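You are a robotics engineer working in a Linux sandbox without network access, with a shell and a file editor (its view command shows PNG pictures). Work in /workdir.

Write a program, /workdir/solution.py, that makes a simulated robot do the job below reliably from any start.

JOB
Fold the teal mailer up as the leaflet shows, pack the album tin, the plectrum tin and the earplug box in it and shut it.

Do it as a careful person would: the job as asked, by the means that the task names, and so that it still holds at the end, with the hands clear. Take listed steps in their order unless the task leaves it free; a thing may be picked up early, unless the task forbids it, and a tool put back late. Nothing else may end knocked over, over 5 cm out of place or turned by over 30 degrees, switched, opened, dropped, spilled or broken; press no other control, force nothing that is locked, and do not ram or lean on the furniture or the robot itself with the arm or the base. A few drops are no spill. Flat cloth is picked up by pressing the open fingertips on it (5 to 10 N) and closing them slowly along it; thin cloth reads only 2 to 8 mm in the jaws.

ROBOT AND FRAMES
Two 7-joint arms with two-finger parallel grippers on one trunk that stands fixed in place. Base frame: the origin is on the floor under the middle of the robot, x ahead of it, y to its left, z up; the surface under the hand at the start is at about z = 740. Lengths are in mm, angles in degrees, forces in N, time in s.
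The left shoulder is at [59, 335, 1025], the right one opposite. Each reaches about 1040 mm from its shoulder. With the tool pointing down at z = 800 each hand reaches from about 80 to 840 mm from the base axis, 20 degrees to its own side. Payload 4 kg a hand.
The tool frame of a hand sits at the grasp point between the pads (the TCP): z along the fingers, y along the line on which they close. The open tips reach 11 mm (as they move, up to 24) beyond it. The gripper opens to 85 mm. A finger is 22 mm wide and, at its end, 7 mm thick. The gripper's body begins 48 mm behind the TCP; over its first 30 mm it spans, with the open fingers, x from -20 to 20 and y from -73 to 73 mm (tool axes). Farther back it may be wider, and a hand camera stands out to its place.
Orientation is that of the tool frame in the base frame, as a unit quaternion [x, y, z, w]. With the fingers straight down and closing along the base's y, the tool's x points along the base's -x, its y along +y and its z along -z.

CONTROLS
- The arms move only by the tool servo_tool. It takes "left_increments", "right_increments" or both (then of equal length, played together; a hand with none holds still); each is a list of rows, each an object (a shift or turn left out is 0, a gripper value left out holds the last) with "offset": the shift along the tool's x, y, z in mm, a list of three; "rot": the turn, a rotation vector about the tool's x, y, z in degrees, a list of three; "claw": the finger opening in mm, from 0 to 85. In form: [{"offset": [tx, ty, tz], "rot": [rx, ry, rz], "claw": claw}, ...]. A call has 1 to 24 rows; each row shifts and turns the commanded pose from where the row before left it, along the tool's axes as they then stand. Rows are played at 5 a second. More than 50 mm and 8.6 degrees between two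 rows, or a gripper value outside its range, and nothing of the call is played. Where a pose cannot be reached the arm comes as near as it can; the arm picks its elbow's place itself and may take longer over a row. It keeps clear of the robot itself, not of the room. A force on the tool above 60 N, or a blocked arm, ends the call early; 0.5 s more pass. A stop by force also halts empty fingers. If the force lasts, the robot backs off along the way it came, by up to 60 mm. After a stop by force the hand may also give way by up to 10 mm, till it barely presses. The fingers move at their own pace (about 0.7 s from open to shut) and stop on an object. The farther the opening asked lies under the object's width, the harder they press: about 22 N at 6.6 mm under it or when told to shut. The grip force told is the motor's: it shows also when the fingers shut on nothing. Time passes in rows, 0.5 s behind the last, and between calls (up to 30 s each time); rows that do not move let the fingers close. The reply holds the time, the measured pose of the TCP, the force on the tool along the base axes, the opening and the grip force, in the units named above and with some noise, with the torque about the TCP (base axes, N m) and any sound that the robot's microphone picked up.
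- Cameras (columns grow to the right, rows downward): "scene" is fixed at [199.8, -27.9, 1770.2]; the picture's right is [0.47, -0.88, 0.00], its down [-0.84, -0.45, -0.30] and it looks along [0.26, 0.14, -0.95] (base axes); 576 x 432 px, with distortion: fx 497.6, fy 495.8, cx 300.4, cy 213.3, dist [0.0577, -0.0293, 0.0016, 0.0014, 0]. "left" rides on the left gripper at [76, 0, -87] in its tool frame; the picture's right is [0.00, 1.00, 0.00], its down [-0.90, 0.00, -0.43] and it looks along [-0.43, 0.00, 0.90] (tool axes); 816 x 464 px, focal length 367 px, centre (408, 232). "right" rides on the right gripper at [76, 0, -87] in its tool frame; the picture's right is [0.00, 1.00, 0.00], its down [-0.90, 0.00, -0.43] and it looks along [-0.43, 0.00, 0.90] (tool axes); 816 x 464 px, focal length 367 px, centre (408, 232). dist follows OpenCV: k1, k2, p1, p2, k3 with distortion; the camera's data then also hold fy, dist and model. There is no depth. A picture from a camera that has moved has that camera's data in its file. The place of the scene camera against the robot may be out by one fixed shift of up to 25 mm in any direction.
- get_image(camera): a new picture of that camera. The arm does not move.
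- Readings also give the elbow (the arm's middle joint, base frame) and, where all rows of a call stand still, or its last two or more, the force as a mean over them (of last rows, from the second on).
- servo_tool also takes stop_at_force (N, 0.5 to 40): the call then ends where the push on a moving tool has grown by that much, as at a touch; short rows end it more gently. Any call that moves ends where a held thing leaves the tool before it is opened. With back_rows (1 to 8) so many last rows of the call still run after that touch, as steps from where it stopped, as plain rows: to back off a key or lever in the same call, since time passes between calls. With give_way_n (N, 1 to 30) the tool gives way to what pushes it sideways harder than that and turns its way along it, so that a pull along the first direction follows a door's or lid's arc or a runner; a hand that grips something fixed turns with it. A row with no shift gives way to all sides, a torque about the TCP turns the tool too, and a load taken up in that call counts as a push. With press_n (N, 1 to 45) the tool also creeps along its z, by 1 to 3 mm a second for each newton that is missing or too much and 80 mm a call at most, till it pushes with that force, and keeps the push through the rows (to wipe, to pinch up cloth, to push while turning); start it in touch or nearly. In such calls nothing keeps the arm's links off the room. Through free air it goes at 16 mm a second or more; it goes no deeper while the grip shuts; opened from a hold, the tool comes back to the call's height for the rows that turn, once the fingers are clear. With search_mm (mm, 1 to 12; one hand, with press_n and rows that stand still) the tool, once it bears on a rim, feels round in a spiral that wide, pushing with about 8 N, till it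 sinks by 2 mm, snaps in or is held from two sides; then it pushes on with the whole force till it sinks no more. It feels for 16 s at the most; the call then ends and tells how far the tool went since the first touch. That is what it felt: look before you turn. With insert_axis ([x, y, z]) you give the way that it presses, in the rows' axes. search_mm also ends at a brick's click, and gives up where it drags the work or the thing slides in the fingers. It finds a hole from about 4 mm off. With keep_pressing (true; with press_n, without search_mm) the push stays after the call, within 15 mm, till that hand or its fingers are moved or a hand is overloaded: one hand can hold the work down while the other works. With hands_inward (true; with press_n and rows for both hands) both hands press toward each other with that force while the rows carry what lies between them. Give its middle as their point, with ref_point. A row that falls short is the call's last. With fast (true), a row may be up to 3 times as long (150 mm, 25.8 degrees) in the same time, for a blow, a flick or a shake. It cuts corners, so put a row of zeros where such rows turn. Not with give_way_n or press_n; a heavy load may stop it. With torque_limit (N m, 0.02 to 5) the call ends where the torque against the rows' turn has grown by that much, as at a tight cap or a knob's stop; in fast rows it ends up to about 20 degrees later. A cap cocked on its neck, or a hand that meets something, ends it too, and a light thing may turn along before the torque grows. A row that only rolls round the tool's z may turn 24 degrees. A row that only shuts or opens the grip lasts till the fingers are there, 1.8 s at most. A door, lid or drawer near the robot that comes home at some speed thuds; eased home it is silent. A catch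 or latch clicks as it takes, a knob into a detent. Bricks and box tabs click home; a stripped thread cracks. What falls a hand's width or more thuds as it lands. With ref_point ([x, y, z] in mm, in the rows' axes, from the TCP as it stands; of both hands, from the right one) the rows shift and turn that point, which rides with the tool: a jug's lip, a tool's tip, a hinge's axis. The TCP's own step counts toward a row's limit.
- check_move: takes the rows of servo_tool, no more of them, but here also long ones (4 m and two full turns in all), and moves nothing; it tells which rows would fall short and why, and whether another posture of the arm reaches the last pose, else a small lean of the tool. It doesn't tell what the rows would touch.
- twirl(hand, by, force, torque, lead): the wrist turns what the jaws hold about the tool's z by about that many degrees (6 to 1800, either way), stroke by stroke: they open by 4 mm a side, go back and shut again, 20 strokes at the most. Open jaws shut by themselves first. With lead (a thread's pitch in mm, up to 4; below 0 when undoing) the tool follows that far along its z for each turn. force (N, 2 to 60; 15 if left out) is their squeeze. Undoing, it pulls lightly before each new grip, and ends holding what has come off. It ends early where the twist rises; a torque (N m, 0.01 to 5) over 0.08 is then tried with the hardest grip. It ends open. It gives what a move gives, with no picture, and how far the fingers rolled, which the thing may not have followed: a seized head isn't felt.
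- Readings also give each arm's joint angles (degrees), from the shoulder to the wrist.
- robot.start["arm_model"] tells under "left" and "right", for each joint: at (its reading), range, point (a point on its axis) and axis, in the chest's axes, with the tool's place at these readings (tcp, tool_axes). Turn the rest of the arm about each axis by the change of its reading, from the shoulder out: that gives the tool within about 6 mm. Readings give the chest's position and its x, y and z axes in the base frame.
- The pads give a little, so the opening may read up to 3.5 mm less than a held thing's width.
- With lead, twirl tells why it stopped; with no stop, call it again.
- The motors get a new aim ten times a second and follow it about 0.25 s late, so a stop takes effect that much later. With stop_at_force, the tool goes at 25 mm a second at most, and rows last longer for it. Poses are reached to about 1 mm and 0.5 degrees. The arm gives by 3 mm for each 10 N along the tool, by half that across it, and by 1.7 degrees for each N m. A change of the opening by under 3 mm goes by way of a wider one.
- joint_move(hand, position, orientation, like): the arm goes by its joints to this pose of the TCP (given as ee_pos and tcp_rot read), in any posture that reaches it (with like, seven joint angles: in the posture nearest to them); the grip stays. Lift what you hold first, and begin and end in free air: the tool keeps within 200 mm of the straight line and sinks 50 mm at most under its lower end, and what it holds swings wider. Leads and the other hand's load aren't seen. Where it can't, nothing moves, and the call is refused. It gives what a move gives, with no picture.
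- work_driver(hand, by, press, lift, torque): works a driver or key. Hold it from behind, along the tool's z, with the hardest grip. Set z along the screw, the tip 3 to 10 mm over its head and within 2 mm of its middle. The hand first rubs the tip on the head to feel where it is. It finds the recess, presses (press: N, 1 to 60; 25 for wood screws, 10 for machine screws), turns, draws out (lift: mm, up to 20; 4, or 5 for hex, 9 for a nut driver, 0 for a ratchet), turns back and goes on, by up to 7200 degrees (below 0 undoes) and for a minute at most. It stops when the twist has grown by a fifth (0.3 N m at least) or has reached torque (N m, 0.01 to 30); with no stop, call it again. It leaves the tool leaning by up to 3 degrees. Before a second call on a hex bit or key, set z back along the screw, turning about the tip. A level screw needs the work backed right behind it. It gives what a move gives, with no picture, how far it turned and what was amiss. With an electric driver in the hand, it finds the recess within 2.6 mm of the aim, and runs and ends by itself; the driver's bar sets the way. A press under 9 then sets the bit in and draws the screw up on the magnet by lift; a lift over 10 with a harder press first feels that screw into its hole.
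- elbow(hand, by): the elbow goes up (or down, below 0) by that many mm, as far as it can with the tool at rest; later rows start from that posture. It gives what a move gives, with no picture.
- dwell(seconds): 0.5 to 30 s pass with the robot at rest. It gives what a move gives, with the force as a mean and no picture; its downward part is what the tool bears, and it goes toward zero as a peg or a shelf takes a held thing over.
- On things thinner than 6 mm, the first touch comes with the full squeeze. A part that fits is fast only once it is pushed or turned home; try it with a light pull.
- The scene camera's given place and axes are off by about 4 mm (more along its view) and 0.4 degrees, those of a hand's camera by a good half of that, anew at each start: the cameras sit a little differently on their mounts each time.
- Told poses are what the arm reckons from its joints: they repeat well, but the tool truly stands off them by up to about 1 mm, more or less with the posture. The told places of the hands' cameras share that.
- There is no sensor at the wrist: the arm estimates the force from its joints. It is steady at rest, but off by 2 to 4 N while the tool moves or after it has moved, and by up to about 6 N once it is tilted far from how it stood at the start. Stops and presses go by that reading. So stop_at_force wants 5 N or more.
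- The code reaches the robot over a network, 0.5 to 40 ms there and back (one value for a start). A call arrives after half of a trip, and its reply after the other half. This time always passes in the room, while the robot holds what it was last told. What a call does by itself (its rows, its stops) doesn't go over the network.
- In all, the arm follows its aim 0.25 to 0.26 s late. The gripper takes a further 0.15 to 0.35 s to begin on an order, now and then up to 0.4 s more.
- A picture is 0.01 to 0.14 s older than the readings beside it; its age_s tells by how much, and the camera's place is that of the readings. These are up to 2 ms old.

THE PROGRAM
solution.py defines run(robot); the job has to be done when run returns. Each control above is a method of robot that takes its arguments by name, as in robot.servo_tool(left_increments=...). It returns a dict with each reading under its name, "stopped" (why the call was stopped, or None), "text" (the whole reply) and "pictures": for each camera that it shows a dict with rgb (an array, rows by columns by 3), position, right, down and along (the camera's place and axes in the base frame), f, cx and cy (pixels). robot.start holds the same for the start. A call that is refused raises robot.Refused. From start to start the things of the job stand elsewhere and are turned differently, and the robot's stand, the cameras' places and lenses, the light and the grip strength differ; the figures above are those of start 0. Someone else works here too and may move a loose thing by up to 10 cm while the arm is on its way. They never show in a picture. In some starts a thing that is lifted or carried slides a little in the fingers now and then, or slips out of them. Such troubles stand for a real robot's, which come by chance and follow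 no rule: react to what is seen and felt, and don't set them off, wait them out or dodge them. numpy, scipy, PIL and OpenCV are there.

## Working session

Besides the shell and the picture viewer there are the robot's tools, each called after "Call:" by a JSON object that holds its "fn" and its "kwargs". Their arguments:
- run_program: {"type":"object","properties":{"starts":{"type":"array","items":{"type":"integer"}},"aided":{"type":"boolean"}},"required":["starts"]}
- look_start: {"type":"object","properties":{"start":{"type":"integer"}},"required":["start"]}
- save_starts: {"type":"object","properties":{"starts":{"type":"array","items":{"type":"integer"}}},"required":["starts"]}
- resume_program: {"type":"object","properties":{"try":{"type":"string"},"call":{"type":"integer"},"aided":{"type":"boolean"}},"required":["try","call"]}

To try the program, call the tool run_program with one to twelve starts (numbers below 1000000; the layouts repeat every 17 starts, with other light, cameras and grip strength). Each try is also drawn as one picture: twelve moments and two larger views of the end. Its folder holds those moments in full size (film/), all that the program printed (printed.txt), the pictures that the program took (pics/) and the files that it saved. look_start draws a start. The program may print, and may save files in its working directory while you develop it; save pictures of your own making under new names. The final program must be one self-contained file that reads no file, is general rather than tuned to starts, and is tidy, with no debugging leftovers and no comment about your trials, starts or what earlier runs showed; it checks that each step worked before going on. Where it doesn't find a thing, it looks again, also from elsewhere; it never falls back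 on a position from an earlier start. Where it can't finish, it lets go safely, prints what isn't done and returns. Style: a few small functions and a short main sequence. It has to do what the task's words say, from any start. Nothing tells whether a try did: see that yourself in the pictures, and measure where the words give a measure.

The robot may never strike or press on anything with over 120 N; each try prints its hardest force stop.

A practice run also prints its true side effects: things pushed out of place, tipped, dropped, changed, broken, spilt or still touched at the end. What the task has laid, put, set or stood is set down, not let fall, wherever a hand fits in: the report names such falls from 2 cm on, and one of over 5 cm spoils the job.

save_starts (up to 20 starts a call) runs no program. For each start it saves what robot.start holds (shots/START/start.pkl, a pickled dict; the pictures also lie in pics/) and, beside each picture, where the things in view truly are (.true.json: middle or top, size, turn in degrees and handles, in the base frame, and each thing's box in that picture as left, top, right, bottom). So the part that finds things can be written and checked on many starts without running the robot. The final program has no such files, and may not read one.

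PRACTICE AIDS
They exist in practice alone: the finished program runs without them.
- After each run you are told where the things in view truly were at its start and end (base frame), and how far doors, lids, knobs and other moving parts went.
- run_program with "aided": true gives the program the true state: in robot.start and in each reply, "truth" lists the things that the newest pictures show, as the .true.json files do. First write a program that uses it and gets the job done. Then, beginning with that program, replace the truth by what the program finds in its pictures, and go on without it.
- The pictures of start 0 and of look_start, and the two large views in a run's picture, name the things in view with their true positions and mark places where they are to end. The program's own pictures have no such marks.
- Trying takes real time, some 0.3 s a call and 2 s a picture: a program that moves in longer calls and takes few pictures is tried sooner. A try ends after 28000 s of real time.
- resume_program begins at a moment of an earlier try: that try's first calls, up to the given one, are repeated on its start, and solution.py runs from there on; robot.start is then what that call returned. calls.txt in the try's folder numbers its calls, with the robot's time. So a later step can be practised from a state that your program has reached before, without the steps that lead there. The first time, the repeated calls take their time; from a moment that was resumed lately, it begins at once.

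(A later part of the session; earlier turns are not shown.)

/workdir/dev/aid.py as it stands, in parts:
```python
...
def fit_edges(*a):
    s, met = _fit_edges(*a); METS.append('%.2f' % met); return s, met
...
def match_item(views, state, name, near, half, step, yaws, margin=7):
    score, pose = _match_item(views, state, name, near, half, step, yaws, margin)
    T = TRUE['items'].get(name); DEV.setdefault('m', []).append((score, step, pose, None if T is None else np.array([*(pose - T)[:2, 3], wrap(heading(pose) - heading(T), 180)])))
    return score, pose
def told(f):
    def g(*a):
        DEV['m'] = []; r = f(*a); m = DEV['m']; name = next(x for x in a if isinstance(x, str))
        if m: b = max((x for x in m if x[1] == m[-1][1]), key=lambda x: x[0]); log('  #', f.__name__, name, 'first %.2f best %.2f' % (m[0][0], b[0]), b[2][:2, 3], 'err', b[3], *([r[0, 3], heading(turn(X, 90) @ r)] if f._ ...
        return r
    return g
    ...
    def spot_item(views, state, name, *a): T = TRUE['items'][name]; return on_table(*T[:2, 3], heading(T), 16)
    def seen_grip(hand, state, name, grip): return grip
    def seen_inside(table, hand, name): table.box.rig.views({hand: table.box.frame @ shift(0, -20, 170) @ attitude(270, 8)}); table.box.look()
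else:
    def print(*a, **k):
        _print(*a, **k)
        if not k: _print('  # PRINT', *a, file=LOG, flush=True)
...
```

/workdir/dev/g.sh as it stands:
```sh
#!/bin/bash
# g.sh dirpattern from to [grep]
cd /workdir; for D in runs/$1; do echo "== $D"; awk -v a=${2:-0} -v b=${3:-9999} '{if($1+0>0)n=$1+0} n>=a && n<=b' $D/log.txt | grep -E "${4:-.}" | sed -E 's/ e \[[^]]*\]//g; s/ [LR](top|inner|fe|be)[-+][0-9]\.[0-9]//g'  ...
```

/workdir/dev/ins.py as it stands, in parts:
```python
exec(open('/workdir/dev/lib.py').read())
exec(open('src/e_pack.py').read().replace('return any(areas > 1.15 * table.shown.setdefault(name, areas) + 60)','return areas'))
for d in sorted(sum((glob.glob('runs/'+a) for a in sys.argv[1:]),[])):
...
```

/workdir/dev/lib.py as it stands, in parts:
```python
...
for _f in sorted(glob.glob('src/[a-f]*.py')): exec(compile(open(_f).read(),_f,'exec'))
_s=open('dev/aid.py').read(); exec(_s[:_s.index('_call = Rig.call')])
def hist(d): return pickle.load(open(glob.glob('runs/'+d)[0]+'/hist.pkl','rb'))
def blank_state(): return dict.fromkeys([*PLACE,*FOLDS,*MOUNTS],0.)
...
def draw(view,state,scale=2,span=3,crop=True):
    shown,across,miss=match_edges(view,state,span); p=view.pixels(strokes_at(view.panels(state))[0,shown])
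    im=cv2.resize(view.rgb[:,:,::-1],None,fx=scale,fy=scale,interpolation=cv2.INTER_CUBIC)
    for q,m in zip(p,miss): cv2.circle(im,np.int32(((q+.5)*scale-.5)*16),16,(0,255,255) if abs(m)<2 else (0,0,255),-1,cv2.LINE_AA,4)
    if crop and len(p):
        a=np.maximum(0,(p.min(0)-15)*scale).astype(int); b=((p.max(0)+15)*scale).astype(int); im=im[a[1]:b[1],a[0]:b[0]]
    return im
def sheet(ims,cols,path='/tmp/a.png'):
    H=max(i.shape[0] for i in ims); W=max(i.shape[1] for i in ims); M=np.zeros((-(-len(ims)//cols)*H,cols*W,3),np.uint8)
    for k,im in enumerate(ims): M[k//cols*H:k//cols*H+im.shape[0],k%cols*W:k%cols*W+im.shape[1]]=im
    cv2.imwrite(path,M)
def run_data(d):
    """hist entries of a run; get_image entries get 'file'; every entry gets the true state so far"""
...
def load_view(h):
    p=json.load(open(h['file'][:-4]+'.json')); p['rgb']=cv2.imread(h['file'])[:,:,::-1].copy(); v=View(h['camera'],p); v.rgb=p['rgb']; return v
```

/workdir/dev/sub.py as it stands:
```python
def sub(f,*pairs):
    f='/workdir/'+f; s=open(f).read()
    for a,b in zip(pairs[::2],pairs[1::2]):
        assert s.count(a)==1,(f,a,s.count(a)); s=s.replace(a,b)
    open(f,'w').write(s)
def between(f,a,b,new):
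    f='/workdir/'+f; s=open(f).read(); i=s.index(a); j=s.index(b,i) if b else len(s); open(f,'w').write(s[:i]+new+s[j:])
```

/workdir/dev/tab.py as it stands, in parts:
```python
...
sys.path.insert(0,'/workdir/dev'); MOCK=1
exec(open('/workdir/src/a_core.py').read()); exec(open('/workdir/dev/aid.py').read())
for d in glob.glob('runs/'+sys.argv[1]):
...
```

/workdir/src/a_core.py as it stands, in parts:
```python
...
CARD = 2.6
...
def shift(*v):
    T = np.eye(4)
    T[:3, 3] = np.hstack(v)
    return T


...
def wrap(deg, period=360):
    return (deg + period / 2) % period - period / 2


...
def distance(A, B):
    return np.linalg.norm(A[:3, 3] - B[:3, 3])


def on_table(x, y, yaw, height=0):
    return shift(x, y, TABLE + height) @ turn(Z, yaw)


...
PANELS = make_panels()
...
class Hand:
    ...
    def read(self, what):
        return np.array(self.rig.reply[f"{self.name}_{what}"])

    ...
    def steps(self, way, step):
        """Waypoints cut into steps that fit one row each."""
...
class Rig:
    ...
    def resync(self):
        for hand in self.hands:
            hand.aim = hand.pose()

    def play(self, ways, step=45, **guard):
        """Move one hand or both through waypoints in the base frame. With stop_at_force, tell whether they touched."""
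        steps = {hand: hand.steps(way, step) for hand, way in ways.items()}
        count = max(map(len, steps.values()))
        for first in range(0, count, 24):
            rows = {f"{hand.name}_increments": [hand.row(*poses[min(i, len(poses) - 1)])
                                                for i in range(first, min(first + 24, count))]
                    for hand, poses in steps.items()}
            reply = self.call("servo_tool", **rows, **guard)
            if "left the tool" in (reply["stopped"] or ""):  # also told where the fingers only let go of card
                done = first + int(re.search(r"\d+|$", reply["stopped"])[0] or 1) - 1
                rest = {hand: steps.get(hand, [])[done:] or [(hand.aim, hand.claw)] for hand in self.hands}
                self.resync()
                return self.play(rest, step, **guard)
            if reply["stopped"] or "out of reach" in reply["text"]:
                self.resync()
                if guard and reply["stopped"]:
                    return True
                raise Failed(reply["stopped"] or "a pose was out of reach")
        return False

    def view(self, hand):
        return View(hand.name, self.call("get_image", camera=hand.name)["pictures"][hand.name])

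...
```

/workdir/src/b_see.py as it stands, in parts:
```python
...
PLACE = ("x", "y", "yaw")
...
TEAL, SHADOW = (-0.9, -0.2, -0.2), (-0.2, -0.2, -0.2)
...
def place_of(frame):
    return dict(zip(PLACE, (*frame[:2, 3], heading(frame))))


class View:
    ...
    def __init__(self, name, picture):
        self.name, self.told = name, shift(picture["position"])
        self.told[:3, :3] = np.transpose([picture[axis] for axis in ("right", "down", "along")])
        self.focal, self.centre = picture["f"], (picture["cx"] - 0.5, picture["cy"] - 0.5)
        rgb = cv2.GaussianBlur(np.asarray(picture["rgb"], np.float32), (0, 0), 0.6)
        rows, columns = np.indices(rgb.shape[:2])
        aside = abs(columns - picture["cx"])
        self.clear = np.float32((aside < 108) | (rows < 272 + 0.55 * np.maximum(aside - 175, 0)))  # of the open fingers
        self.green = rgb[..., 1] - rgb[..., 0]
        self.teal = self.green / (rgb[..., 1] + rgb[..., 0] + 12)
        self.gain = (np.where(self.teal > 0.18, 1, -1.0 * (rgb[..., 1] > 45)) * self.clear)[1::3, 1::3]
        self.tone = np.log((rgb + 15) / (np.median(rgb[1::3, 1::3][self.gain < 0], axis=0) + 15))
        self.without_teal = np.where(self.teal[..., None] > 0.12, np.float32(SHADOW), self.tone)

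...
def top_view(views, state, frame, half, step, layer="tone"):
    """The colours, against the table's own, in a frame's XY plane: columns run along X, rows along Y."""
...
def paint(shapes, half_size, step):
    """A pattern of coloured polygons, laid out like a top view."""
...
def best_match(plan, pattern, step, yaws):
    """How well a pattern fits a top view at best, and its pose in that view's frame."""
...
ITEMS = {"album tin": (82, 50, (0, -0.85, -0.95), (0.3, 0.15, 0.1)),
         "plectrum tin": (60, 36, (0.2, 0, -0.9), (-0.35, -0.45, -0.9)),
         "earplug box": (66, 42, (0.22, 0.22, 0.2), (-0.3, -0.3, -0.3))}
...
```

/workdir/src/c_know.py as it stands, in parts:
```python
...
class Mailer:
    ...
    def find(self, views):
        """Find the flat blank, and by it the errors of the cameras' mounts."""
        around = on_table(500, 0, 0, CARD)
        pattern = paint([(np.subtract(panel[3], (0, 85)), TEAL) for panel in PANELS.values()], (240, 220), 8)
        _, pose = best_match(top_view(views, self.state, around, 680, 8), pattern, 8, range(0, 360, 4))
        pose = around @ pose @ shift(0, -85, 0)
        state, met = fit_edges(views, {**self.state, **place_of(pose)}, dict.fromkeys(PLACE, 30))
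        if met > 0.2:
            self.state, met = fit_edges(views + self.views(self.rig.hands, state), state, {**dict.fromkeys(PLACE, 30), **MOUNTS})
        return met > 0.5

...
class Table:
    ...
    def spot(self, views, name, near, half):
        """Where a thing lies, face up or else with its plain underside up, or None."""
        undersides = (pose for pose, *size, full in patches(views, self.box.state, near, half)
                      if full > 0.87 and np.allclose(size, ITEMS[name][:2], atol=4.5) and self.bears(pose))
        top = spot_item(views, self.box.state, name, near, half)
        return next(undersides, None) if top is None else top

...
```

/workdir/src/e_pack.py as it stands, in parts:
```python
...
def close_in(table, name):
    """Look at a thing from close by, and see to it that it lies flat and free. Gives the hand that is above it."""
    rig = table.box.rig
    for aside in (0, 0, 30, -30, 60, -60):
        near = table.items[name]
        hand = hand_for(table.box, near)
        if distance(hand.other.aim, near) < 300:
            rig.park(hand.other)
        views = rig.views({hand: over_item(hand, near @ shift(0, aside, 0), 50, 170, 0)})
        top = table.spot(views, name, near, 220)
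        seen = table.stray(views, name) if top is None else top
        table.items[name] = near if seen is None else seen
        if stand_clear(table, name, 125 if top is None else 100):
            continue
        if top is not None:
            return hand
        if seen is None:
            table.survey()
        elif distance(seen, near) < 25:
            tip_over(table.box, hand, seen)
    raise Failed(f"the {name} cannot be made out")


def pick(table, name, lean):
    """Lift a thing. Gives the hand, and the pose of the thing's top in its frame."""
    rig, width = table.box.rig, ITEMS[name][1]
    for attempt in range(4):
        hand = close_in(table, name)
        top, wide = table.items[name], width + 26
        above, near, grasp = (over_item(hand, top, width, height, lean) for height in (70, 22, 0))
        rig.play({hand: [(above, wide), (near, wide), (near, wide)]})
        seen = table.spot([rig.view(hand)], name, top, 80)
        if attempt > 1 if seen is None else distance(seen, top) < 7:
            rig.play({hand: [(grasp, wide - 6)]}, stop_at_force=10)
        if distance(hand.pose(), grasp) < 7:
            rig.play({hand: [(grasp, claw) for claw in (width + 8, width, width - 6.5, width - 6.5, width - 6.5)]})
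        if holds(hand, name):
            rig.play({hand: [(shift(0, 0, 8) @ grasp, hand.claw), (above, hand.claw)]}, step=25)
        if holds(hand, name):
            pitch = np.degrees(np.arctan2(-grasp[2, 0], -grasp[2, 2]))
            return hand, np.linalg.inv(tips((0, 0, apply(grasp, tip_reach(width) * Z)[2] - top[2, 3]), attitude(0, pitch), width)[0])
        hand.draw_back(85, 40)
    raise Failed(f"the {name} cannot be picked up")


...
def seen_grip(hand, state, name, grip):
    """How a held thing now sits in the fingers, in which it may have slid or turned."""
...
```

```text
truly, parts that move: teal mailer right lid wing turns from 90 (shut) to 0 (open) degrees: 0 at the start, -2.1 to 159.2 on the way, 93.2 at the end; teal mailer right back ear turns from 90 (shut) to 0 (open) degrees: 0 at the start, -32.4 to 151.4 on the way, 89.5 at the end; teal mailer lid turns from 90 (shut) to 0 (open) degrees: -0 at the start, -53.9 to 91.5 on the way, 91.4 at the end; teal mailer tuck flap turns from 90 (shut) to 0 (open) degrees: -0 at the start, -0.5 to 112.2 on the way, 88.2 at the end; teal mailer back wall turns from 90 (shut) to 0 (open) degrees: -0 at the start, -0 to 91.1 on the way, 91.1 at the end; teal mailer left inner wall turns from 90 (shut) to 0 (open) degrees: 0 at the start, 0 to 109.7 on the way, 95.6 at the end; teal mailer right outer wall turns from 90 (shut) to 0 (open) degrees: -0 at the start, -0 to 90.3 on the way, 89.6 at the end; teal mailer right wall top turns from 90 (shut) to 0 (open) degrees: 0 at the start, -0.1 to 94.8 on the way, 83.7 at the end
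The mailer is folded, packed and shut.

start 109: the program ran to its end; ended at 105 s after 98 calls; force stops 0; side effects: none; picture: runs/046_start109/film.png
truly, at the start (base frame, mm): teal mailer middle [434.0, -39.0, 741.0], turned 46.0 degrees; album tin middle [406.0, 269.0, 748.0], turned -169.0 degrees; teal mailer inside top [431.0, -36.0, 743.0], turned 46.0 degrees; plectrum tin middle [475.0, 370.0, 748.0], turned 67.0 degrees; earplug box middle [523.0, -269.0, 748.0], turned -65.0 degrees; teal mailer front wall middle [499.0, -100.0, 741.0], turned to 0.0 degrees (shut 90.0, open 0.0); teal mailer left front ear middle [426.0, -175.0, 741.0], turned to -0.0 degrees (shut 90.0, open 0.0); teal mailer right front ear middle [570.0, -24.0, 741.0], turned to -0.0 degrees (shut 90.0, open 0.0); teal mailer left outer wall middle [352.0, -125.0, 741.0], turned to -0.0 degrees (shut 90.0, open 0.0); leaflet middle [792.0, -137.0, 873.0], turned -107.0 degrees; teal mailer right outer wall middle [516.0, 47.0, 741.0], turned to -0.0 degrees (shut 90.0, open 0.0); teal mailer left wall top middle [325.0, -153.0, 741.0], turned to 0.0 degrees (shut 90.0, open 0.0); teal mailer right lid wing middle [374.0, 154.0, 741.0], turned to 0.0 degrees (shut 90.0, open 0.0); teal mailer right back ear middle [442.0, 97.0, 741.0], turned to 0.0 degrees (shut 90.0, open 0.0); teal mailer right wall top middle [543.0, 75.0, 741.0], turned to 0.0 degrees (shut 90.0, open 0.0); teal mailer left inner wall middle [299.0, -181.0, 741.0], turned to 0.0 degrees (shut 90.0, open 0.0)
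truly, at the end (base frame, mm): teal mailer middle [434.0, -39.0, 741.0], turned 46.0 degrees; album tin middle [406.0, 269.0, 748.0], turned -169.0 degrees; teal mailer inside top [431.0, -36.0, 743.0], turned 46.0 degrees; plectrum tin middle [475.0, 370.0, 748.0], turned 67.0 degrees; earplug box middle [523.0, -269.0, 748.0], turned -65.0 degrees; teal mailer left front ear middle [426.0, -175.0, 741.0], turned to -0.0 degrees (shut 90.0, open 0.0); teal mailer right lid wing middle [374.0, 154.0, 741.0], turned to 0.0 degrees (shut 90.0, open 0.0); teal mailer right back ear middle [442.0, 97.0, 741.0], turned to 0.0 degrees (shut 90.0, open 0.0); teal mailer left outer wall middle [352.0, -125.0, 741.0], turned to -0.0 degrees (shut 90.0, open 0.0); teal mailer left wall top middle [325.0, -153.0, 741.0], turned to 0.0 degrees (shut 90.0, open 0.0); teal mailer front wall middle [499.0, -100.0, 741.0], turned to 0.0 degrees (shut 90.0, open 0.0); teal mailer left inner wall middle [299.0, -181.0, 741.0], turned to 0.0 degrees (shut 90.0, open 0.0); teal mailer lid middle [306.0, 84.0, 741.0], turned to -0.0 degrees (shut 90.0, open 0.0); teal mailer back wall middle [369.0, 23.0, 741.0], turned to -0.0 degrees (shut 90.0, open 0.0); teal mailer right outer wall middle [516.0, 47.0, 741.0], turned to -0.0 degrees (shut 90.0, open 0.0); teal mailer right wall top middle [543.0, 75.0, 741.0], turned to 0.0 degrees (shut 90.0, open 0.0)
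truly, parts that move: teal mailer front wall turns from 90 (shut) to 0 (open) degrees: 0 at the start, 0 to 0 on the way, 0 at the end; teal mailer left front ear turns from 90 (shut) to 0 (open) degrees: -0 at the start, -0 to -0 on the way, -0 at the end; teal mailer right front ear turns from 90 (shut) to 0 (open) degrees: -0 at the start, -0 to -0 on the way, -0 at the end; teal mailer left outer wall turns from 90 (shut) to 0 (open) degrees: -0 at the start, -0 to -0 on the way, -0 at the end; teal mailer right outer wall turns from 90 (shut) to 0 (open) degrees: -0 at the start, -0 to -0 on the way, -0 at the end; teal mailer left wall top turns from 90 (shut) to 0 (open) degrees: 0 at the start, 0 to 0 on the way, 0 at the end; teal mailer right lid wing turns from 90 (shut) to 0 (open) degrees: 0 at the start, 0 to 0 on the way, 0 at the end; teal mailer right back ear turns from 90 (shut) to 0 (open) degrees: 0 at the start, 0 to 0 on the way, 0 at the end
Could not fold the back wall up: not everything was found on the table.
Could not fold the back wall up: not everything was found on the table.
Could not fold the back wall up: not everything was found on the table.
Could not fold the back wall up: not everything was found on the table.
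Could not fold the back wall up: not everything was found on the table.
Could not fold the back wall up: not everything was found on the table.
Could not fold the back wall up: not everything was found on the table.
Not done: fold the back wall up, fold the front wall up, fold the right side, fold the left side, pack the album tin, pack the plectrum tin, pack the earplug box, fold the tuck flap and the wings, shut the lid.
```

```bash
cd /workdir; W=200 dev/g.sh '046_start109' 0 16 | cut -c1-200 | head -14; for s in 104 27; do W=250 dev/g.sh "046_start$s" 0 2000 'shut_lid|pin_ridge|PRINT|lid:' | cut -c1-220 | tail -32; done
```

```text
== runs/046_start109
1 1s get_ready BOX [434.3 -38.7 46.3 0.0] alb [406.0 269.0 8.0] ple [475.0 370.0 8.0] ear [523.0 -269.0 8.0]
  # PRINT Could not fold the back wall up: not everything was found on the table.
  # PRINT Could not fold the back wall up: not everything was found on the table.
  # PRINT Could not fold the back wall up: not everything was found on the table.
  # PRINT Could not fold the back wall up: not everything was found on the table.
  # PRINT Could not fold the back wall up: not everything was found on the table.
  # PRINT Could not fold the back wall up: not everything was found on the table.
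  # PRINT Could not fold the back wall up: not everything was found on the table.
  # PRINT Not done: fold the back wall up, fold the front wall up, fold the right side, fold the left side, pack the album tin, pack the plectrum tin, pack the earplug box, fold the tuck flap and the 
== runs/046_start104
  # met 0.80 place [389.5 -29.9 -91.1] back:28 lid:11 err [0.4 0.2 -0.0]
  # met 0.63 place [476.8 5.0 -91.0] back:45 lid:-3 err [0.3 2.0 -0.1] back+7.9 lid-9.6 flap+7.2
  # met 0.88 place [475.7 2.4 -91.5] back:82 lid:-20 Lbe:-14 Rbe:-13 err [-0.0 0.2 0.0]
  # met 0.84 place [486.0 4.3 -90.1] flap:57 lid:-8 front:87 back:89 err [0.0 -1.1 0.4] back+1.5 front+1.0 flap-46.4
263 587s pin_ridge R [77.3 -7.7 84.5] w 50.3 F [0.4 2.2 17.3]
267 596s shut_lid L [-148.7 -1.2 272.0] w 66.2 F [0.8 2.3 1.6]
268 596s shut_lid L [-148.5 -1.1 271.4] w 66.2 F [1.8 1.1 0.7]
269 598s shut_lid L [0.8 67.0 211.6] w 66.2 F [-0.4 1.5 0.9]
270 606s shut_lid L [1.7 -19.4 113.1] w 52.9 F [1.0 -1.6 5.7] flap=107 lid=47 !stopped in row 22 (left hand): the held thing left the tool; the commanded pose is now the measured one
271 608s shut_lid L [0.7 -18.4 92.2] w 61.4 F [-0.3 0.5 3.8] R [75.4 -5.6 85.0] w 50.3 F [0.6 0.2 -0.2] BOX [482.2 4.1 -90.8 0.0] flap=97 lid=66 !stopped in row 5 (right hand): the force on the tool changed by as much as
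272 609s shut_lid L [1.1 -20.9 127.0] w 77.0 F [-0.8 -2.3 4.0] flap=81 lid=48
273 613s shut_lid L [-149.1 1.6 265.7] w 77.0 F [-0.9 -0.0 2.5] lid=36 flap=65 back=86
  # met 0.86 place [483.8 5.4 -90.7] lid:34 flap:66 front:86 back:87 err [0.8 1.6 0.0] back+1.2
  # PRINT Could not shut the lid: the lid does not stay shut.
286 646s pin_ridge R [76.5 -8.3 84.4] w 50.0 F [4.0 2.1 19.0] Rtop=90 Rinner=90 Rbe=91
290 655s shut_lid L [-148.1 -0.8 272.9] w 65.9 F [0.0 -0.6 2.2]
291 656s shut_lid L [-148.6 -0.7 272.3] w 65.9 F [-0.4 -1.1 0.7]
292 658s shut_lid L [2.5 -12.2 176.2] w 65.9 F [-0.5 -2.2 3.1]
293 664s shut_lid L [2.1 -35.4 89.0] w 77.3 F [0.5 3.8 3.9] flap=96 lid=76
294 665s shut_lid L [2.7 -39.2 70.7] w 78.1 F [-3.2 2.6 8.6] lid=96 flap=83
296 675s shut_lid L [2.2 -40.1 97.1] w 76.2 F [-1.3 -1.1 2.1] ear [486.0 5.0 43.0]
297 679s shut_lid L [-148.1 0.0 266.0] w 76.2 F [2.9 -2.0 2.3]
  # met 0.89 place [483.3 5.0 -90.6] lid:103 flap:83 front:86 back:87 err [0.9 1.3 -0.2] lid+7.4
  # PRINT The mailer is folded, packed and shut.
== runs/046_start27
  # met 0.75 place [389.4 -48.7 -91.1] back:26 lid:11 err [1.2 -2.0 0.2]
  # met 0.56 place [476.2 5.8 -91.1] back:45 lid:-4 err [1.2 3.0 -0.0] back+8.9 lid-11.2 flap+9.6
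  # met 0.83 place [475.1 1.5 -91.3] back:80 lid:-19 Lbe:-10 Rbe:-10 err [0.2 -0.5 0.1] front-1.3
  # met 0.85 place [486.8 3.5 -89.0] flap:56 lid:-8 front:92 back:88 err [0.6 1.2 0.1] front+1.0 flap-47.2
328 702s pin_ridge R [77.5 -6.3 84.9] w 50.4 F [-2.3 -0.6 23.1] Rinner=93
332 711s shut_lid L [-151.1 0.5 273.0] w 66.2 F [0.8 -0.7 0.7] Rinner=92
333 712s shut_lid L [-151.6 0.8 273.4] w 66.2 F [-0.3 2.0 0.5]
334 713s shut_lid L [-0.2 71.4 213.5] w 66.2 F [0.6 1.3 -1.2]
335 720s shut_lid L [-0.8 -13.3 121.2] w 45.7 F [0.5 1.0 4.4] flap=114 lid=39 !stopped in row 21 (left hand): the held thing left the tool; the commanded pose is now the measured one
336 722s shut_lid L [-0.4 -17.2 112.6] w 44.6 F [-0.1 0.9 2.4] R [77.4 -6.6 85.3] w 50.4 F [-3.6 -1.4 1.6] lid=45 !stopped in row 3 (right hand): the force on the tool changed by as much as was asked; the commanded pose 
337 724s shut_lid L [-0.8 -19.7 148.3] w 76.7 F [-0.3 1.7 -0.3] flap=89 lid=31
338 728s shut_lid L [-150.9 2.1 264.7] w 76.3 F [0.9 -0.1 -0.6] lid=22 back=91 flap=66
  # met 0.81 place [486.0 -0.2 -89.2] lid:21 flap:67 front:92 back:91 err [1.0 -1.2 0.1] front+1.1
  # PRINT Could not shut the lid: the lid does not stay shut.
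351 761s pin_ridge R [77.0 -6.2 85.0] w 50.0 F [-1.7 -1.8 21.1]
355 771s shut_lid L [-151.8 0.3 273.8] w 65.9 F [-0.9 1.3 1.0]
356 772s shut_lid L [-151.3 0.1 273.6] w 65.9 F [-0.4 1.4 0.3]
357 774s shut_lid L [-1.7 7.2 190.0] w 65.9 F [-0.5 1.8 1.2]
358 780s shut_lid L [-1.3 -36.2 90.0] w 77.8 F [-1.5 4.2 4.2] flap=106 lid=67
359 782s shut_lid L [-1.1 -39.3 70.6] w 78.1 F [-0.7 1.8 6.9] lid=92 flap=88 front=89
361 792s shut_lid L [-0.2 -39.8 96.5] w 76.7 F [-1.3 1.5 1.7]
362 797s shut_lid L [-150.7 -0.1 265.8] w 76.7 F [-0.9 0.7 -0.2]
  # met 0.78 place [485.4 -0.8 -89.7] lid:96 flap:89 front:90 back:90 err [1.4 -0.8 0.3]
  # PRINT The mailer is folded, packed and shut.
```

```bash
cd /workdir && cat > /tmp/t2.py <<'E'
exec(open('/workdir/dev/lib.py').read())
H=[h for h in run_data('046_start109') if 'file' in h][:8]
V=[load_view(h) for h in H]; s=blank_state(); ims=[]
for k in (4,6,8):
    views=V[:k]; around = on_table(500, 0, 0, CARD)
    pattern = paint([(np.subtract(panel[3], (0, 85)), TEAL) for panel in PANELS.values()], (240, 220), 8)
    plan=top_view(views, s, around, 680, 8)
    sc, pose = best_match(plan, pattern, 8, range(0, 360, 4))
    pose = around @ pose @ shift(0, -85, 0); print(sc,place_of(pose))
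    state, met = fit_edges(views, {**s, **place_of(pose)}, dict.fromkeys(PLACE, 30)); print(met,[state[k] for k in PLACE])
sheet([draw(v,state,1,crop=False) for v in V[:4]],2)
print([h['where'] for h in H])
E
python3 /tmp/t2.py;  W=250 dev/g.sh "046_start107" 12 80 | cut -c1-180 | head -60
```

```text
0.6132420301437378 {'x': np.float64(403.9432918541895), 'y': np.float64(-31.21071643186967), 'yaw': np.float64(-72.00000000000001)}
0.06624203821656051 [np.float64(415.34208470436397), np.float64(-32.90226304231183), np.float64(-72.03130210576293)]
0.606002926826477 {'x': np.float64(396.3348397238283), 'y': np.float64(-33.68285238686925), 'yaw': np.float64(-72.00000000000001)}
0.04076497232008052 [np.float64(397.91559781364504), np.float64(-44.4656860867338), np.float64(-70.36734227674356)]
0.6123165488243103 {'x': np.float64(396.3348397238283), 'y': np.float64(-33.68285238686925), 'yaw': np.float64(-72.00000000000001)}
0.04957599478147423 [np.float64(398.14650091207824), np.float64(-42.75563382673369), np.float64(-70.54512198893806)]
[['search', 'survey', 'take_stock'], ['search', 'survey', 'take_stock'], ['search', 'survey', 'take_stock'], ['search', 'survey', 'take_stock'], ['search', 'survey', 'take_stock'], ['search', 'survey', 'take_stock'], ['search', 'survey', 'take_stock'], ['search', 'survey', 'take_stock']]
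== runs/046_start107
14 39s park L [266.8 195.2 299.4] w 85.2 F [-0.2 -1.3 -0.2] R [-389.7 126.1 299.3] w 85.2 F [-0.3 -0.8 0.2]
15 43s close_in L [310.4 164.8 183.0] w 85.2 F [0.6 -0.5 -0.5]
  # spot_item album tin first 0.74 best 0.76 [475.0 371.5] err [3.0 -0.5 1.0]
17 45s pick L [312.5 163.3 31.5] w 76.3 F [0.8 -1.3 0.4]
  # spot_item album tin first 0.57 best 0.58 [475.2 371.1] err [3.2 -0.9 -1.0]
19 47s draw_back L [312.5 163.9 76.4] w 85.2 F [1.0 -1.3 0.6]
20 48s close_in L [312.6 162.8 183.7] w 85.2 F [-0.3 -1.4 -0.2]
  # spot_item album tin first 0.73 best 0.75 [475.0 371.5] err [3.0 -0.5 -1.0]
22 50s pick L [312.6 163.2 32.7] w 76.3 F [1.1 -1.1 0.2]
  # spot_item album tin first 0.57 best 0.59 [475.3 370.1] err [3.3 -1.9 1.0]
24 52s draw_back L [312.1 163.4 77.2] w 85.2 F [0.3 -1.0 0.4]
25 54s close_in L [311.7 163.1 183.5] w 85.2 F [0.5 -0.8 -0.4]
  # spot_item album tin first 0.73 best 0.75 [475.0 371.5] err [3.0 -0.5 1.0]
27 56s pick L [312.0 163.0 32.2] w 76.1 F [1.4 0.1 0.3]
  # spot_item album tin first 0.57 best 0.58 [475.2 371.1] err [3.2 -0.9 -1.0]
29 58s draw_back L [311.2 163.5 76.9] w 85.2 F [2.0 -0.4 0.0]
30 59s close_in L [312.1 163.6 184.2] w 85.2 F [0.7 -0.1 0.4]
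  # spot_item album tin first 0.73 best 0.75 [475.0 371.5] err [3.0 -0.5 -1.0]
32 61s pick L [312.5 163.5 32.8] w 76.3 F [0.4 -1.1 -0.1]
  # spot_item album tin first 0.58 best 0.60 [475.3 370.1] err [3.3 -1.9 1.0]
34 63s draw_back L [312.4 164.3 77.2] w 85.2 F [-0.1 0.4 0.6]
  # PRINT Could not fold the back wall up: the album tin cannot be picked up.
35 65s draw_back L [312.2 164.8 168.5] w 85.2 F [0.8 -1.1 -0.5]
36 67s let_go L [370.5 173.0 290.1] w 85.2 F [-0.3 -0.1 -1.2]
  # spot_item album tin first 0.66 best 0.61 [472.9 369.9] err [0.9 -2.1 -1.0]
  # spot_item plectrum tin first 0.82 best 0.79 [630.6 373.8] err [-0.4 -3.2 1.0]
  # spot_item earplug box first 0.80 best 0.83 [405.2 -175.1] err [0.2 -0.1 -0.0]
  # met 0.82 place [606.8 42.7 84.3] err [0.8 -1.3 0.3]
48 91s park L [266.7 194.6 299.7] w 85.2 F [1.6 -0.7 1.6] R [-389.9 126.1 299.0] w 85.2 F [0.8 -0.2 1.8]
49 95s close_in L [310.5 164.6 182.9] w 85.2 F [1.1 -1.2 0.6]
  # spot_item album tin first 0.74 best 0.75 [475.0 371.5] err [3.0 -0.5 1.0]
51 97s pick L [312.7 162.9 32.3] w 76.3 F [0.6 -0.2 0.8]
  # spot_item album tin first 0.58 best 0.58 [475.4 370.1] err [3.4 -1.9 -1.0]
53 99s draw_back L [312.5 162.7 76.3] w 85.2 F [0.2 0.1 0.4]
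54 100s close_in L [312.5 162.8 184.5] w 85.2 F [0.3 -0.6 -0.4]
  # spot_item album tin first 0.73 best 0.74 [474.0 371.3] err [2.0 -0.7 -1.0]
56 102s pick L [312.5 163.8 32.1] w 76.3 F [0.1 -0.6 0.6]
  # spot_item album tin first 0.58 best 0.60 [475.3 370.1] err [3.3 -1.9 1.0]
58 104s pick L [312.5 164.0 8.2] w 70.3 F [1.3 -0.5 0.5]
59 106s pick L [312.5 164.1 3.7] w 49.9 F [0.4 -0.1 0.2]
60 108s pick L [312.0 163.7 73.6] w 49.9 F [1.2 -1.2 0.1] alb [474.0 372.0 78.0]
61 111s put L [376.8 169.8 54.5] w 49.9 F [-0.1 -2.6 -0.5] alb [475.0 436.0 59.0]
62 113s put L [377.4 169.9 3.8] w 49.9 F [0.9 -1.7 -1.8] alb [475.0 437.0 8.0]
63 116s put L [377.0 170.3 75.3] w 58.3 F [0.4 0.2 -0.3]
64 118s park L [267.1 195.1 300.7] w 85.2 F [1.1 -0.4 -0.3] R [-389.4 125.8 299.0] w 85.2 F [-1.0 -0.5 -0.1]
65 120s close_in R [-238.4 178.5 183.1] w 85.2 F [-2.1 0.3 0.4]
  # spot_item earplug box first 0.77 best 0.80 [406.0 -175.8] err [1.0 -0.8 -0.0]
67 122s pick R [-238.8 177.8 30.3] w 67.9 F [-1.7 -0.5 1.0]
  # spot_item earplug box first 0.66 best 0.70 [406.7 -175.0] err [1.7 -0.0 -2.0]
69 123s pick R [-239.8 178.2 6.9] w 61.9 F [-1.4 -0.7 1.8]
70 126s pick R [-238.8 177.6 3.2] w 41.5 F [-1.6 -0.8 1.1]
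71 127s pick R [-239.3 178.5 73.6] w 41.5 F [-0.7 -0.5 0.0] ear [404.0 -175.0 78.0]
72 129s put R [-288.4 -106.3 52.9] w 41.5 F [-0.0 0.4 -0.1] ear [683.0 -253.0 58.0]
73 132s put R [-288.2 -106.3 3.2] w 41.5 F [-0.5 -1.0 3.2] ear [683.0 -253.0 8.0]
74 134s put R [-288.0 -105.9 73.0] w 49.7 F [-0.3 -1.4 0.3]
  # met 0.80 place [607.1 43.0 84.3] err [1.1 -1.0 0.3]
78 143s slide L [140.6 62.2 0.8] w 0.0 F [1.5 -0.2 0.1] R [-137.9 -67.1 -0.2] w 0.0 F [-1.4 -1.3 0.8]
79 148s slide L [115.6 -10.0 3.0] w 0.0 F [1.3 1.8 5.1] R [-167.1 -41.5 2.6] w 0.0 F [1.6 -4.6 6.8] BOX [514.6 12.8 27.8 0.0]
80 150s slide L [117.0 -10.5 3.3] w 0.0 F [0.6 0.5 5.2] R [-188.9 -4.0 3.0] w 0.0 F [1.6 -5.2 7.7] BOX [509.6 18.8 23.4 0.0]
```

View /tmp/a.png

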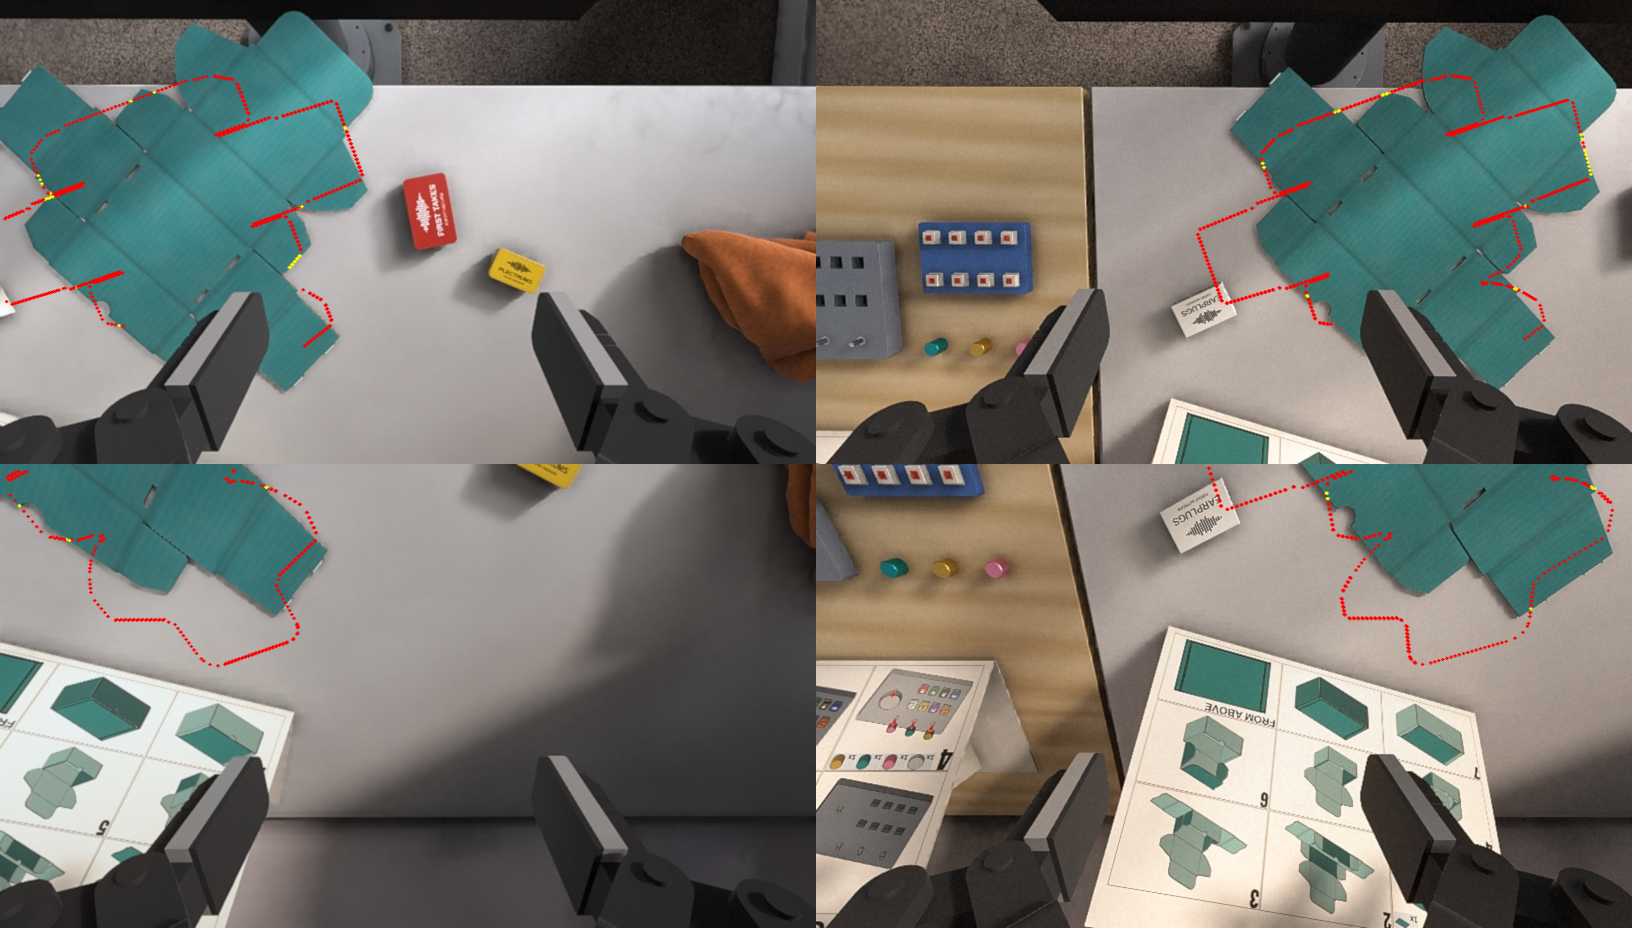

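```bash
cd /workdir && cat > /tmp/t2.py <<'E'
exec(open('/workdir/dev/lib.py').read())
around = on_table(500, 0, 0, CARD)
pattern = paint([(np.subtract(panel[3], (0, 85)), TEAL) for panel in PANELS.values()], (240, 220), 8)
for d in sorted(glob.glob('runs/046_*')+glob.glob('runs/045_*')+glob.glob('runs/038_*')):
    A=run_data(d[5:]); H=[h for h in A if 'file' in h][:4]
    V=[load_view(h) for h in H]; s=blank_state(); t=H[-1]['true']; o=[]
    for v in V: v.only=np.float32((v.teal[...,None]>0.18)*TEAL)
    for layer in ('tone','only'):
        plan=top_view(V, s, around, 680, 8, layer)
        a,pose=best_match(plan, pattern, 8, [y for y in range(0, 360, 4) if abs(wrap(y-t['yaw']))<12]); b,_=best_match(plan, pattern, 8, [y for y in range(0, 360, 4) if abs(wrap(y-t['yaw']))>25])
        p=place_of(around @ pose @ shift(0, -85, 0))
        o.append('%.2f/%.2f err %.0f %.0f %.0f'%(a,b,*(wrap(p[k]-t[k]) for k in PLACE)))
    if '046' in d:
        for h in A:
            if 'file' in h and h['where'][0]=='pick':
                v=load_view(h); T=pickle.loads(h['table'])['items']; name=min(T,key=lambda n:distance(T[n],v.told)); top=T[name]
                sc,p=match_item([v],h['state'],name,top,60,1,(0,180),margin=-3); f,_=max((match_item([v],h['state'],name,top@shift(dx,dy,0),42,1,(0,180),margin=-3) for dx,dy in ((70,0),(-70,0))),key=lambda m:m[0])
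                o.append('%s %.2f %.0f (%.2f)'%(name[0],sc,distance(p,top),f))
    print(d[5:],*o,sep=' | ')
E
python3 /tmp/t2.py
```

```text
038_start0 | 0.78/0.62 err 1 -0 0 | 0.97/0.72 err 1 -0 0
038_start10 | 0.77/0.63 err 5 -5 -1 | 0.98/0.71 err -2 -6 -1
038_start12 | 0.90/0.62 err -5 -2 1 | 0.97/0.72 err -5 -2 1
038_start13 | 0.92/0.62 err -4 -1 0 | 0.98/0.72 err -4 -1 0
038_start14 | 0.70/0.50 err 2 -4 1 | 0.97/0.71 err -1 4 1
038_start15 | 0.77/0.60 err 4 2 -2 | 0.98/0.72 err 4 2 -2
038_start2 | 0.80/0.62 err -1 -4 3 | 0.98/0.72 err -1 2 -1
038_start3 | 0.89/0.65 err -2 -3 -1 | 0.97/0.72 err -2 -3 -1
038_start4 | 0.91/0.63 err 0 4 1 | 0.98/0.72 err 0 4 1
038_start6 | 0.87/0.63 err 4 -1 1 | 0.98/0.72 err -3 2 1
038_start7 | 0.63/0.60 err -47 -10 -10 | 0.98/0.71 err 3 -2 2
038_start8 | 0.77/0.61 err 8 -4 3 | 0.96/0.71 err -0 1 -1
045_start19 | 0.69/0.60 err -1 -4 3 | 0.99/0.72 err -1 2 -1
045_start21 | 0.77/0.61 err 8 6 1 | 0.98/0.72 err 0 4 1
045_start22 | 0.78/0.63 err -0 -8 -0 | 0.98/0.71 err 0 0 -0
045_start23 | 0.87/0.65 err 4 -1 1 | 0.98/0.72 err 4 -1 1
045_start26 | 0.84/0.61 err 3 3 -1 | 0.98/0.72 err 3 3 -1
045_start27 | 0.75/0.62 err 5 -5 -1 | 0.98/0.72 err -2 -6 -1
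045_start28 | 0.76/0.59 err 4 -4 2 | 0.97/0.72 err 5 1 -2
045_start33 | 0.68/0.59 err 5 -1 0 | 0.96/0.72 err -1 5 0
046_start100 | 0.78/0.56 err 4 2 -2 | 0.97/0.71 err 4 2 -2 | a 0.74 1 (0.19) | e 0.64 15 (0.28) | a 0.77 1 (0.17) | p 0.59 1 (0.11) | e 0.62 1 (0.04)
046_start101 | 0.86/0.65 err -1 5 0 | 0.96/0.71 err -6 -1 0 | a 0.74 1 (0.26) | p 0.59 1 (0.05) | a 0.77 1 (0.20) | p 0.61 1 (0.05) | e 0.59 1 (0.26) | e 0.59 1 (0.25) | e 0.59 1 (0.26)
046_start102 | 0.86/0.65 err 1 -0 0 | 0.95/0.72 err -6 5 0 | p 0.52 1 (0.19) | e 0.60 1 (0.34) | a 0.48 1 (0.22) | p 0.49 0 (0.02) | e 0.59 0 (0.05)
046_start103 | 0.91/0.57 err 2 -6 1 | 0.98/0.72 err 2 -6 1 | a 0.51 0 (0.24) | p 0.48 0 (0.02) | a 0.73 2 (0.26) | p 0.47 1 (0.01) | e 0.60 0 (0.19)
046_start104 | 0.86/0.58 err 2 10 -1 | 0.98/0.72 err -1 2 -1 | p 0.65 1 (0.01) | a 0.80 1 (0.24) | p 0.68 0 (0.02) | e 0.65 15 (0.33)
046_start105 | 0.90/0.67 err 1 8 -1 | 0.96/0.71 err -2 -3 -1 | p 0.58 1 (0.04) | e 0.58 2 (0.33) | a 0.71 1 (0.17) | p 0.63 1 (0.03) | e 0.61 1 (0.03)
046_start106 | 0.77/0.62 err 9 -2 1 | 0.97/0.72 err 2 -4 1 | a 0.68 1 (0.22) | p 0.56 1 (0.02) | a 0.84 1 (0.33) | p 0.48 1 (0.01) | e 0.69 14 (0.04)
046_start107 | 0.84/0.64 err 13 -0 4 | 0.98/0.71 err -0 -7 -0 | a 0.61 1 (0.14) | a 0.62 1 (0.11) | a 0.60 1 (0.13) | a 0.62 1 (0.11) | a 0.60 0 (0.13) | a 0.63 1 (0.12) | e 0.67 16 (0.14) | a 0.77 1 (0.27) | p 0.45 1 (0.22) | p 0.42 0 (0.21) | p 0.43 1 (0.22) | e 0.55 40 (0.14)
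046_start108 | 0.83/0.62 err 4 -1 1 | 0.99/0.72 err -3 2 1 | a 0.78 1 (0.28) | p 0.55 2 (0.39) | e 0.59 0 (0.38) | e 0.59 0 (0.34) | e 0.61 0 (0.38) | a 0.75 1 (0.26) | p 0.39 40 (-0.00) | e 0.56 0 (0.09) | e 0.56 1 (0.09) | e 0.54 0 (0.10)
046_start109 | 0.53/0.61 err 3 -2 2 | 0.97/0.72 err 3 -2 2
046_start27 | 0.75/0.62 err 5 -5 -1 | 0.98/0.72 err -2 -6 -1 | a 0.75 0 (0.32) | e 0.58 0 (0.03) | e 0.56 2 (0.02) | e 0.58 2 (0.02) | a 0.78 1 (0.25) | p 0.47 1 (0.28) | p 0.50 0 (0.23) | p 0.45 48 (0.22) | p 0.44 48 (0.28) | e 0.59 1 (0.04) | e 0.59 2 (0.04) | e 0.60 2 (0.04)
046_start28 | 0.76/0.58 err 4 -4 2 | 0.97/0.72 err 5 1 -2 | p 0.53 0 (0.03) | e 0.62 0 (0.20) | a 0.33 1 (0.06) | a 0.33 1 (0.06) | a 0.33 2 (0.06) | p 0.50 1 (0.03) | e 0.61 1 (0.06)
```

```bash
cd /workdir && cat > /tmp/t2.py <<'E'
exec(open('/workdir/dev/lib.py').read())
ims=[]
for d in sorted(glob.glob('runs/046_*')):
    A=[h for h in run_data(d[5:]) if 'file' in h]; o=[]
    for g,h in zip(A,A[1:]):
            if h['where'][0]=='pick':
                v=load_view(h); T=pickle.loads(h['table'])['items']; name=min(T,key=lambda n:distance(T[n],v.told@shift(0,0,120))); top=T[name]; L,W=ITEMS[name][:2]
                before,after=(cv2.GaussianBlur(top_view([u],h['state'],top,60,1,'without_teal'),(0,0),1.5) for u in (load_view(g),v))
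                sc,p=best_match(after,cv2.getRectSubPix(before,(L+8,W+8),(60,60)),1,[0])
                o.append('%s %.2f %.0f/%.0f'%(name[0],sc,distance(p,np.eye(4)),distance(g['items'][name],h['items'][name])))
                if sc<0.62: ims.append(np.uint8(np.clip(np.exp(np.hstack([before,after]))*130,0,255))[:,:,::-1])
    print(d[5:],*o,sep=' | ')
sheet(ims,5)
E
python3 /tmp/t2.py
```

```text
046_start100 | a 0.93 1/0 | e 0.90 2/0 | a 0.93 1/0 | p 0.92 2/0 | e 0.83 3/0
046_start101 | a 0.94 1/0 | p 0.96 1/0 | a 0.93 1/0 | p 0.92 1/0 | e 0.90 1/0 | e 0.88 1/0 | e 0.89 1/0
046_start102 | p 0.91 2/0 | e 0.93 1/0 | a 0.87 3/0 | p 0.88 3/0 | e 0.82 2/0
046_start103 | a 0.87 2/0 | p 0.87 3/0 | a 0.91 3/0 | p 0.89 3/0 | e 0.91 3/0
046_start104 | p 0.94 2/0 | a 0.94 2/0 | p 0.92 3/0 | e 0.89 2/0
046_start105 | p 0.95 3/0 | e 0.94 2/0 | a 0.92 3/0 | p 0.93 3/0 | e 0.90 1/0
046_start106 | a 0.90 1/0 | p 0.94 1/0 | a 0.93 1/0 | p 0.91 1/0 | e 0.89 2/0
046_start107 | a 0.89 1/0 | a 0.89 2/0 | a 0.88 2/0 | a 0.89 2/0 | a 0.89 2/0 | a 0.90 2/0 | e 0.92 1/0 | a 0.90 3/0 | p 0.83 3/0 | p 0.84 2/0 | p 0.81 3/0 | e 0.88 1/0
046_start108 | a 0.91 2/0 | p 0.82 2/0 | e 0.77 2/0 | e 0.74 2/0 | e 0.76 2/0 | a 0.87 3/0 | p 0.88 4/0 | e 0.76 3/0 | e 0.75 3/0 | e 0.76 3/0
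046_start109
046_start27 | a 0.90 1/0 | e 0.75 2/0 | e 0.76 1/0 | e 0.76 1/0 | a 0.90 2/0 | p 0.83 1/0 | p 0.85 1/0 | p 0.83 1/0 | p 0.82 1/0 | e 0.82 1/0 | e 0.82 1/0 | e 0.81 1/0
046_start28 | p 0.95 1/0 | e 0.90 2/0 | a 0.66 3/0 | a 0.65 4/0 | a 0.64 4/0 | p 0.92 3/0 | e 0.86 2/0Traceback (most recent call last):
  File "/tmp/t2.py", line 13, in <module>
    sheet(ims,5)
    ~~~~~^^^^^^^
  File "<string>", line 20, in sheet
ValueError: max() iterable argument is empty
```

```bash
cd /workdir && python3 - <<'E'
exec(open('dev/sub.py').read())
sub('src/e_pack.py','''Gives the hand that is above it."""''','''Gives the hand above it and its views."""''',
'''            return hand
        if seen is None:''','''            return hand, views
        if seen is None:''',
'''def pick(table, name, lean):''','''def still_there(table, name, views, hand):
    """Whether a thing's place looks, from just above it, as it did in earlier views."""
    before, now = (cv2.GaussianBlur(top_view(v, table.box.state, table.items[name], 60, 1, "without_teal"), (0, 0), 1.5)
                   for v in (views, [hand.rig.view(hand)]))
    score, moved = best_match(now, cv2.getRectSubPix(before, np.add(ITEMS[name][:2], 8), (60, 60)), 1, [0])
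    return score > 0.5 and distance(moved, np.eye(4)) < 7


def pick(table, name, lean):''',
'''        hand = close_in(table, name)
''','''        hand, views = close_in(table, name)
''',
'''        seen = table.spot([rig.view(hand)], name, top, 80)
        if attempt > 1 if seen is None else distance(seen, top) < 7:
''','''        if attempt > 1 or still_there(table, name, views, hand):
''')
sub('src/b_see.py','''        self.without_teal =''','''        self.only_teal = np.float32((self.teal[..., None] > 0.18) * TEAL)
        self.without_teal =''')
sub('src/c_know.py','around, 680, 8), pattern','around, 680, 8, "only_teal"), pattern')
sub('src/a_core.py','''                rest = {hand: steps.get(hand, [])[done:] or [(hand.aim, hand.claw)] for hand in self.hands}
                self.resync()
                return self.play(rest, step, **guard)
''','''                holds = {hand: [(hand.aim, hand.claw)] for hand in self.hands if hand not in steps}
                self.resync()
                self.play(holds)
                return self.play({hand: poses[min(done, len(poses) - 1):] for hand, poses in steps.items()}, step, **guard)
''','count = max(map(len, steps.values()))','count = max(map(len, steps.values()), default=0)')
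sub('dev/aid.py','''    def seen_grip(hand, state, name, grip): return grip
''','''    def seen_grip(hand, state, name, grip): return grip
    def still_there(*a): return True
''')
E
grep -h "left the tool" runs/046_*/log.txt | awk '{print $3}' | sort | uniq -c; grep -h '!' runs/046_*/log.txt | grep -v "left the tool\|heard: click, click" | sed -E 's/ e \[[^]]*\]//g' | cut -c1-230 | head -30; grep -h "# met" runs/046_*/log.txt | awk '$3<0.6' | head -30
```

```text
      1 draw_back
      1 roll_side
      2 shut_lid
23 36s put L [-201.9 -348.2 10.3] w 50.0 F [0.5 -0.7 2.4] alb [452.0 335.0 8.0] !stopped in row 2 (left hand): the force on the tool changed by as much as was asked; the commanded pose now lies on the row's line, as far along as t
203 453s put L [-0.8 12.6 13.2] w 50.1 F [-0.9 1.4 0.2] BOX [491.1 1.8 -87.8 0.0] alb [502.0 3.0 11.0] !stopped in row 3 (left hand): the force on the tool changed by as much as was asked; the commanded pose now lies on the row's 
204 455s put L [-0.3 2.9 24.0] w 35.9 F [-1.6 -1.2 3.6] ple [488.0 5.0 27.0] !stopped in row 2 (left hand): the force on the tool changed by as much as was asked; the commanded pose now lies on the row's line, as far along as the 
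271 608s shut_lid L [0.7 -18.4 92.2] w 61.4 F [-0.3 0.5 3.8] R [75.4 -5.6 85.0] w 50.3 F [0.6 0.2 -0.2] BOX [482.2 4.1 -90.8 0.0] flap=97 lid=66 !stopped in row 5 (right hand): the force on the tool changed by as much as was asked
23 38s put L [-382.7 37.2 3.4] w 49.9 F [0.4 -0.4 2.3] alb [500.0 335.0 8.0] !stopped in row 2 (left hand): the force on the tool changed by as much as was asked; the commanded pose now lies on the row's line, as far along as the 
23 37s put L [339.6 125.2 3.6] w 50.0 F [-2.9 -2.4 2.5] alb [372.0 339.0 8.0] !stopped in row 2 (left hand): the force on the tool changed by as much as was asked; the commanded pose now lies on the row's line, as far along as the
336 722s shut_lid L [-0.4 -17.2 112.6] w 44.6 F [-0.1 0.9 2.4] R [77.4 -6.6 85.3] w 50.4 F [-3.6 -1.4 1.6] lid=45 !stopped in row 3 (right hand): the force on the tool changed by as much as was asked; the commanded pose now lies o
  # met 0.53 place [478.0 2.1 -91.5] back:41 lid:3 err [2.3 0.4 -0.9] back+3.9 front-1.5
  # met 0.51 place [476.5 4.2 -91.4] back:42 err [0.9 -0.5 -0.5] back+5.4
  # met 0.58 place [522.7 4.6 -91.4] back:41 lid:3 err [1.2 1.0 -0.1] back+3.8
  # met 0.55 place [476.5 105.9 -91.1] back:45 err [2.2 1.3 -0.2] lid-7.6 back+7.5 front+1.3
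  # met 0.58 place [475.4 5.9 -91.3] back:42 err [1.0 1.7 -0.2] back+5.8 front+1.6
  # met 0.56 place [476.2 5.8 -91.1] back:45 lid:-4 err [1.2 3.0 -0.0] back+8.9 lid-11.2 flap+9.6
```

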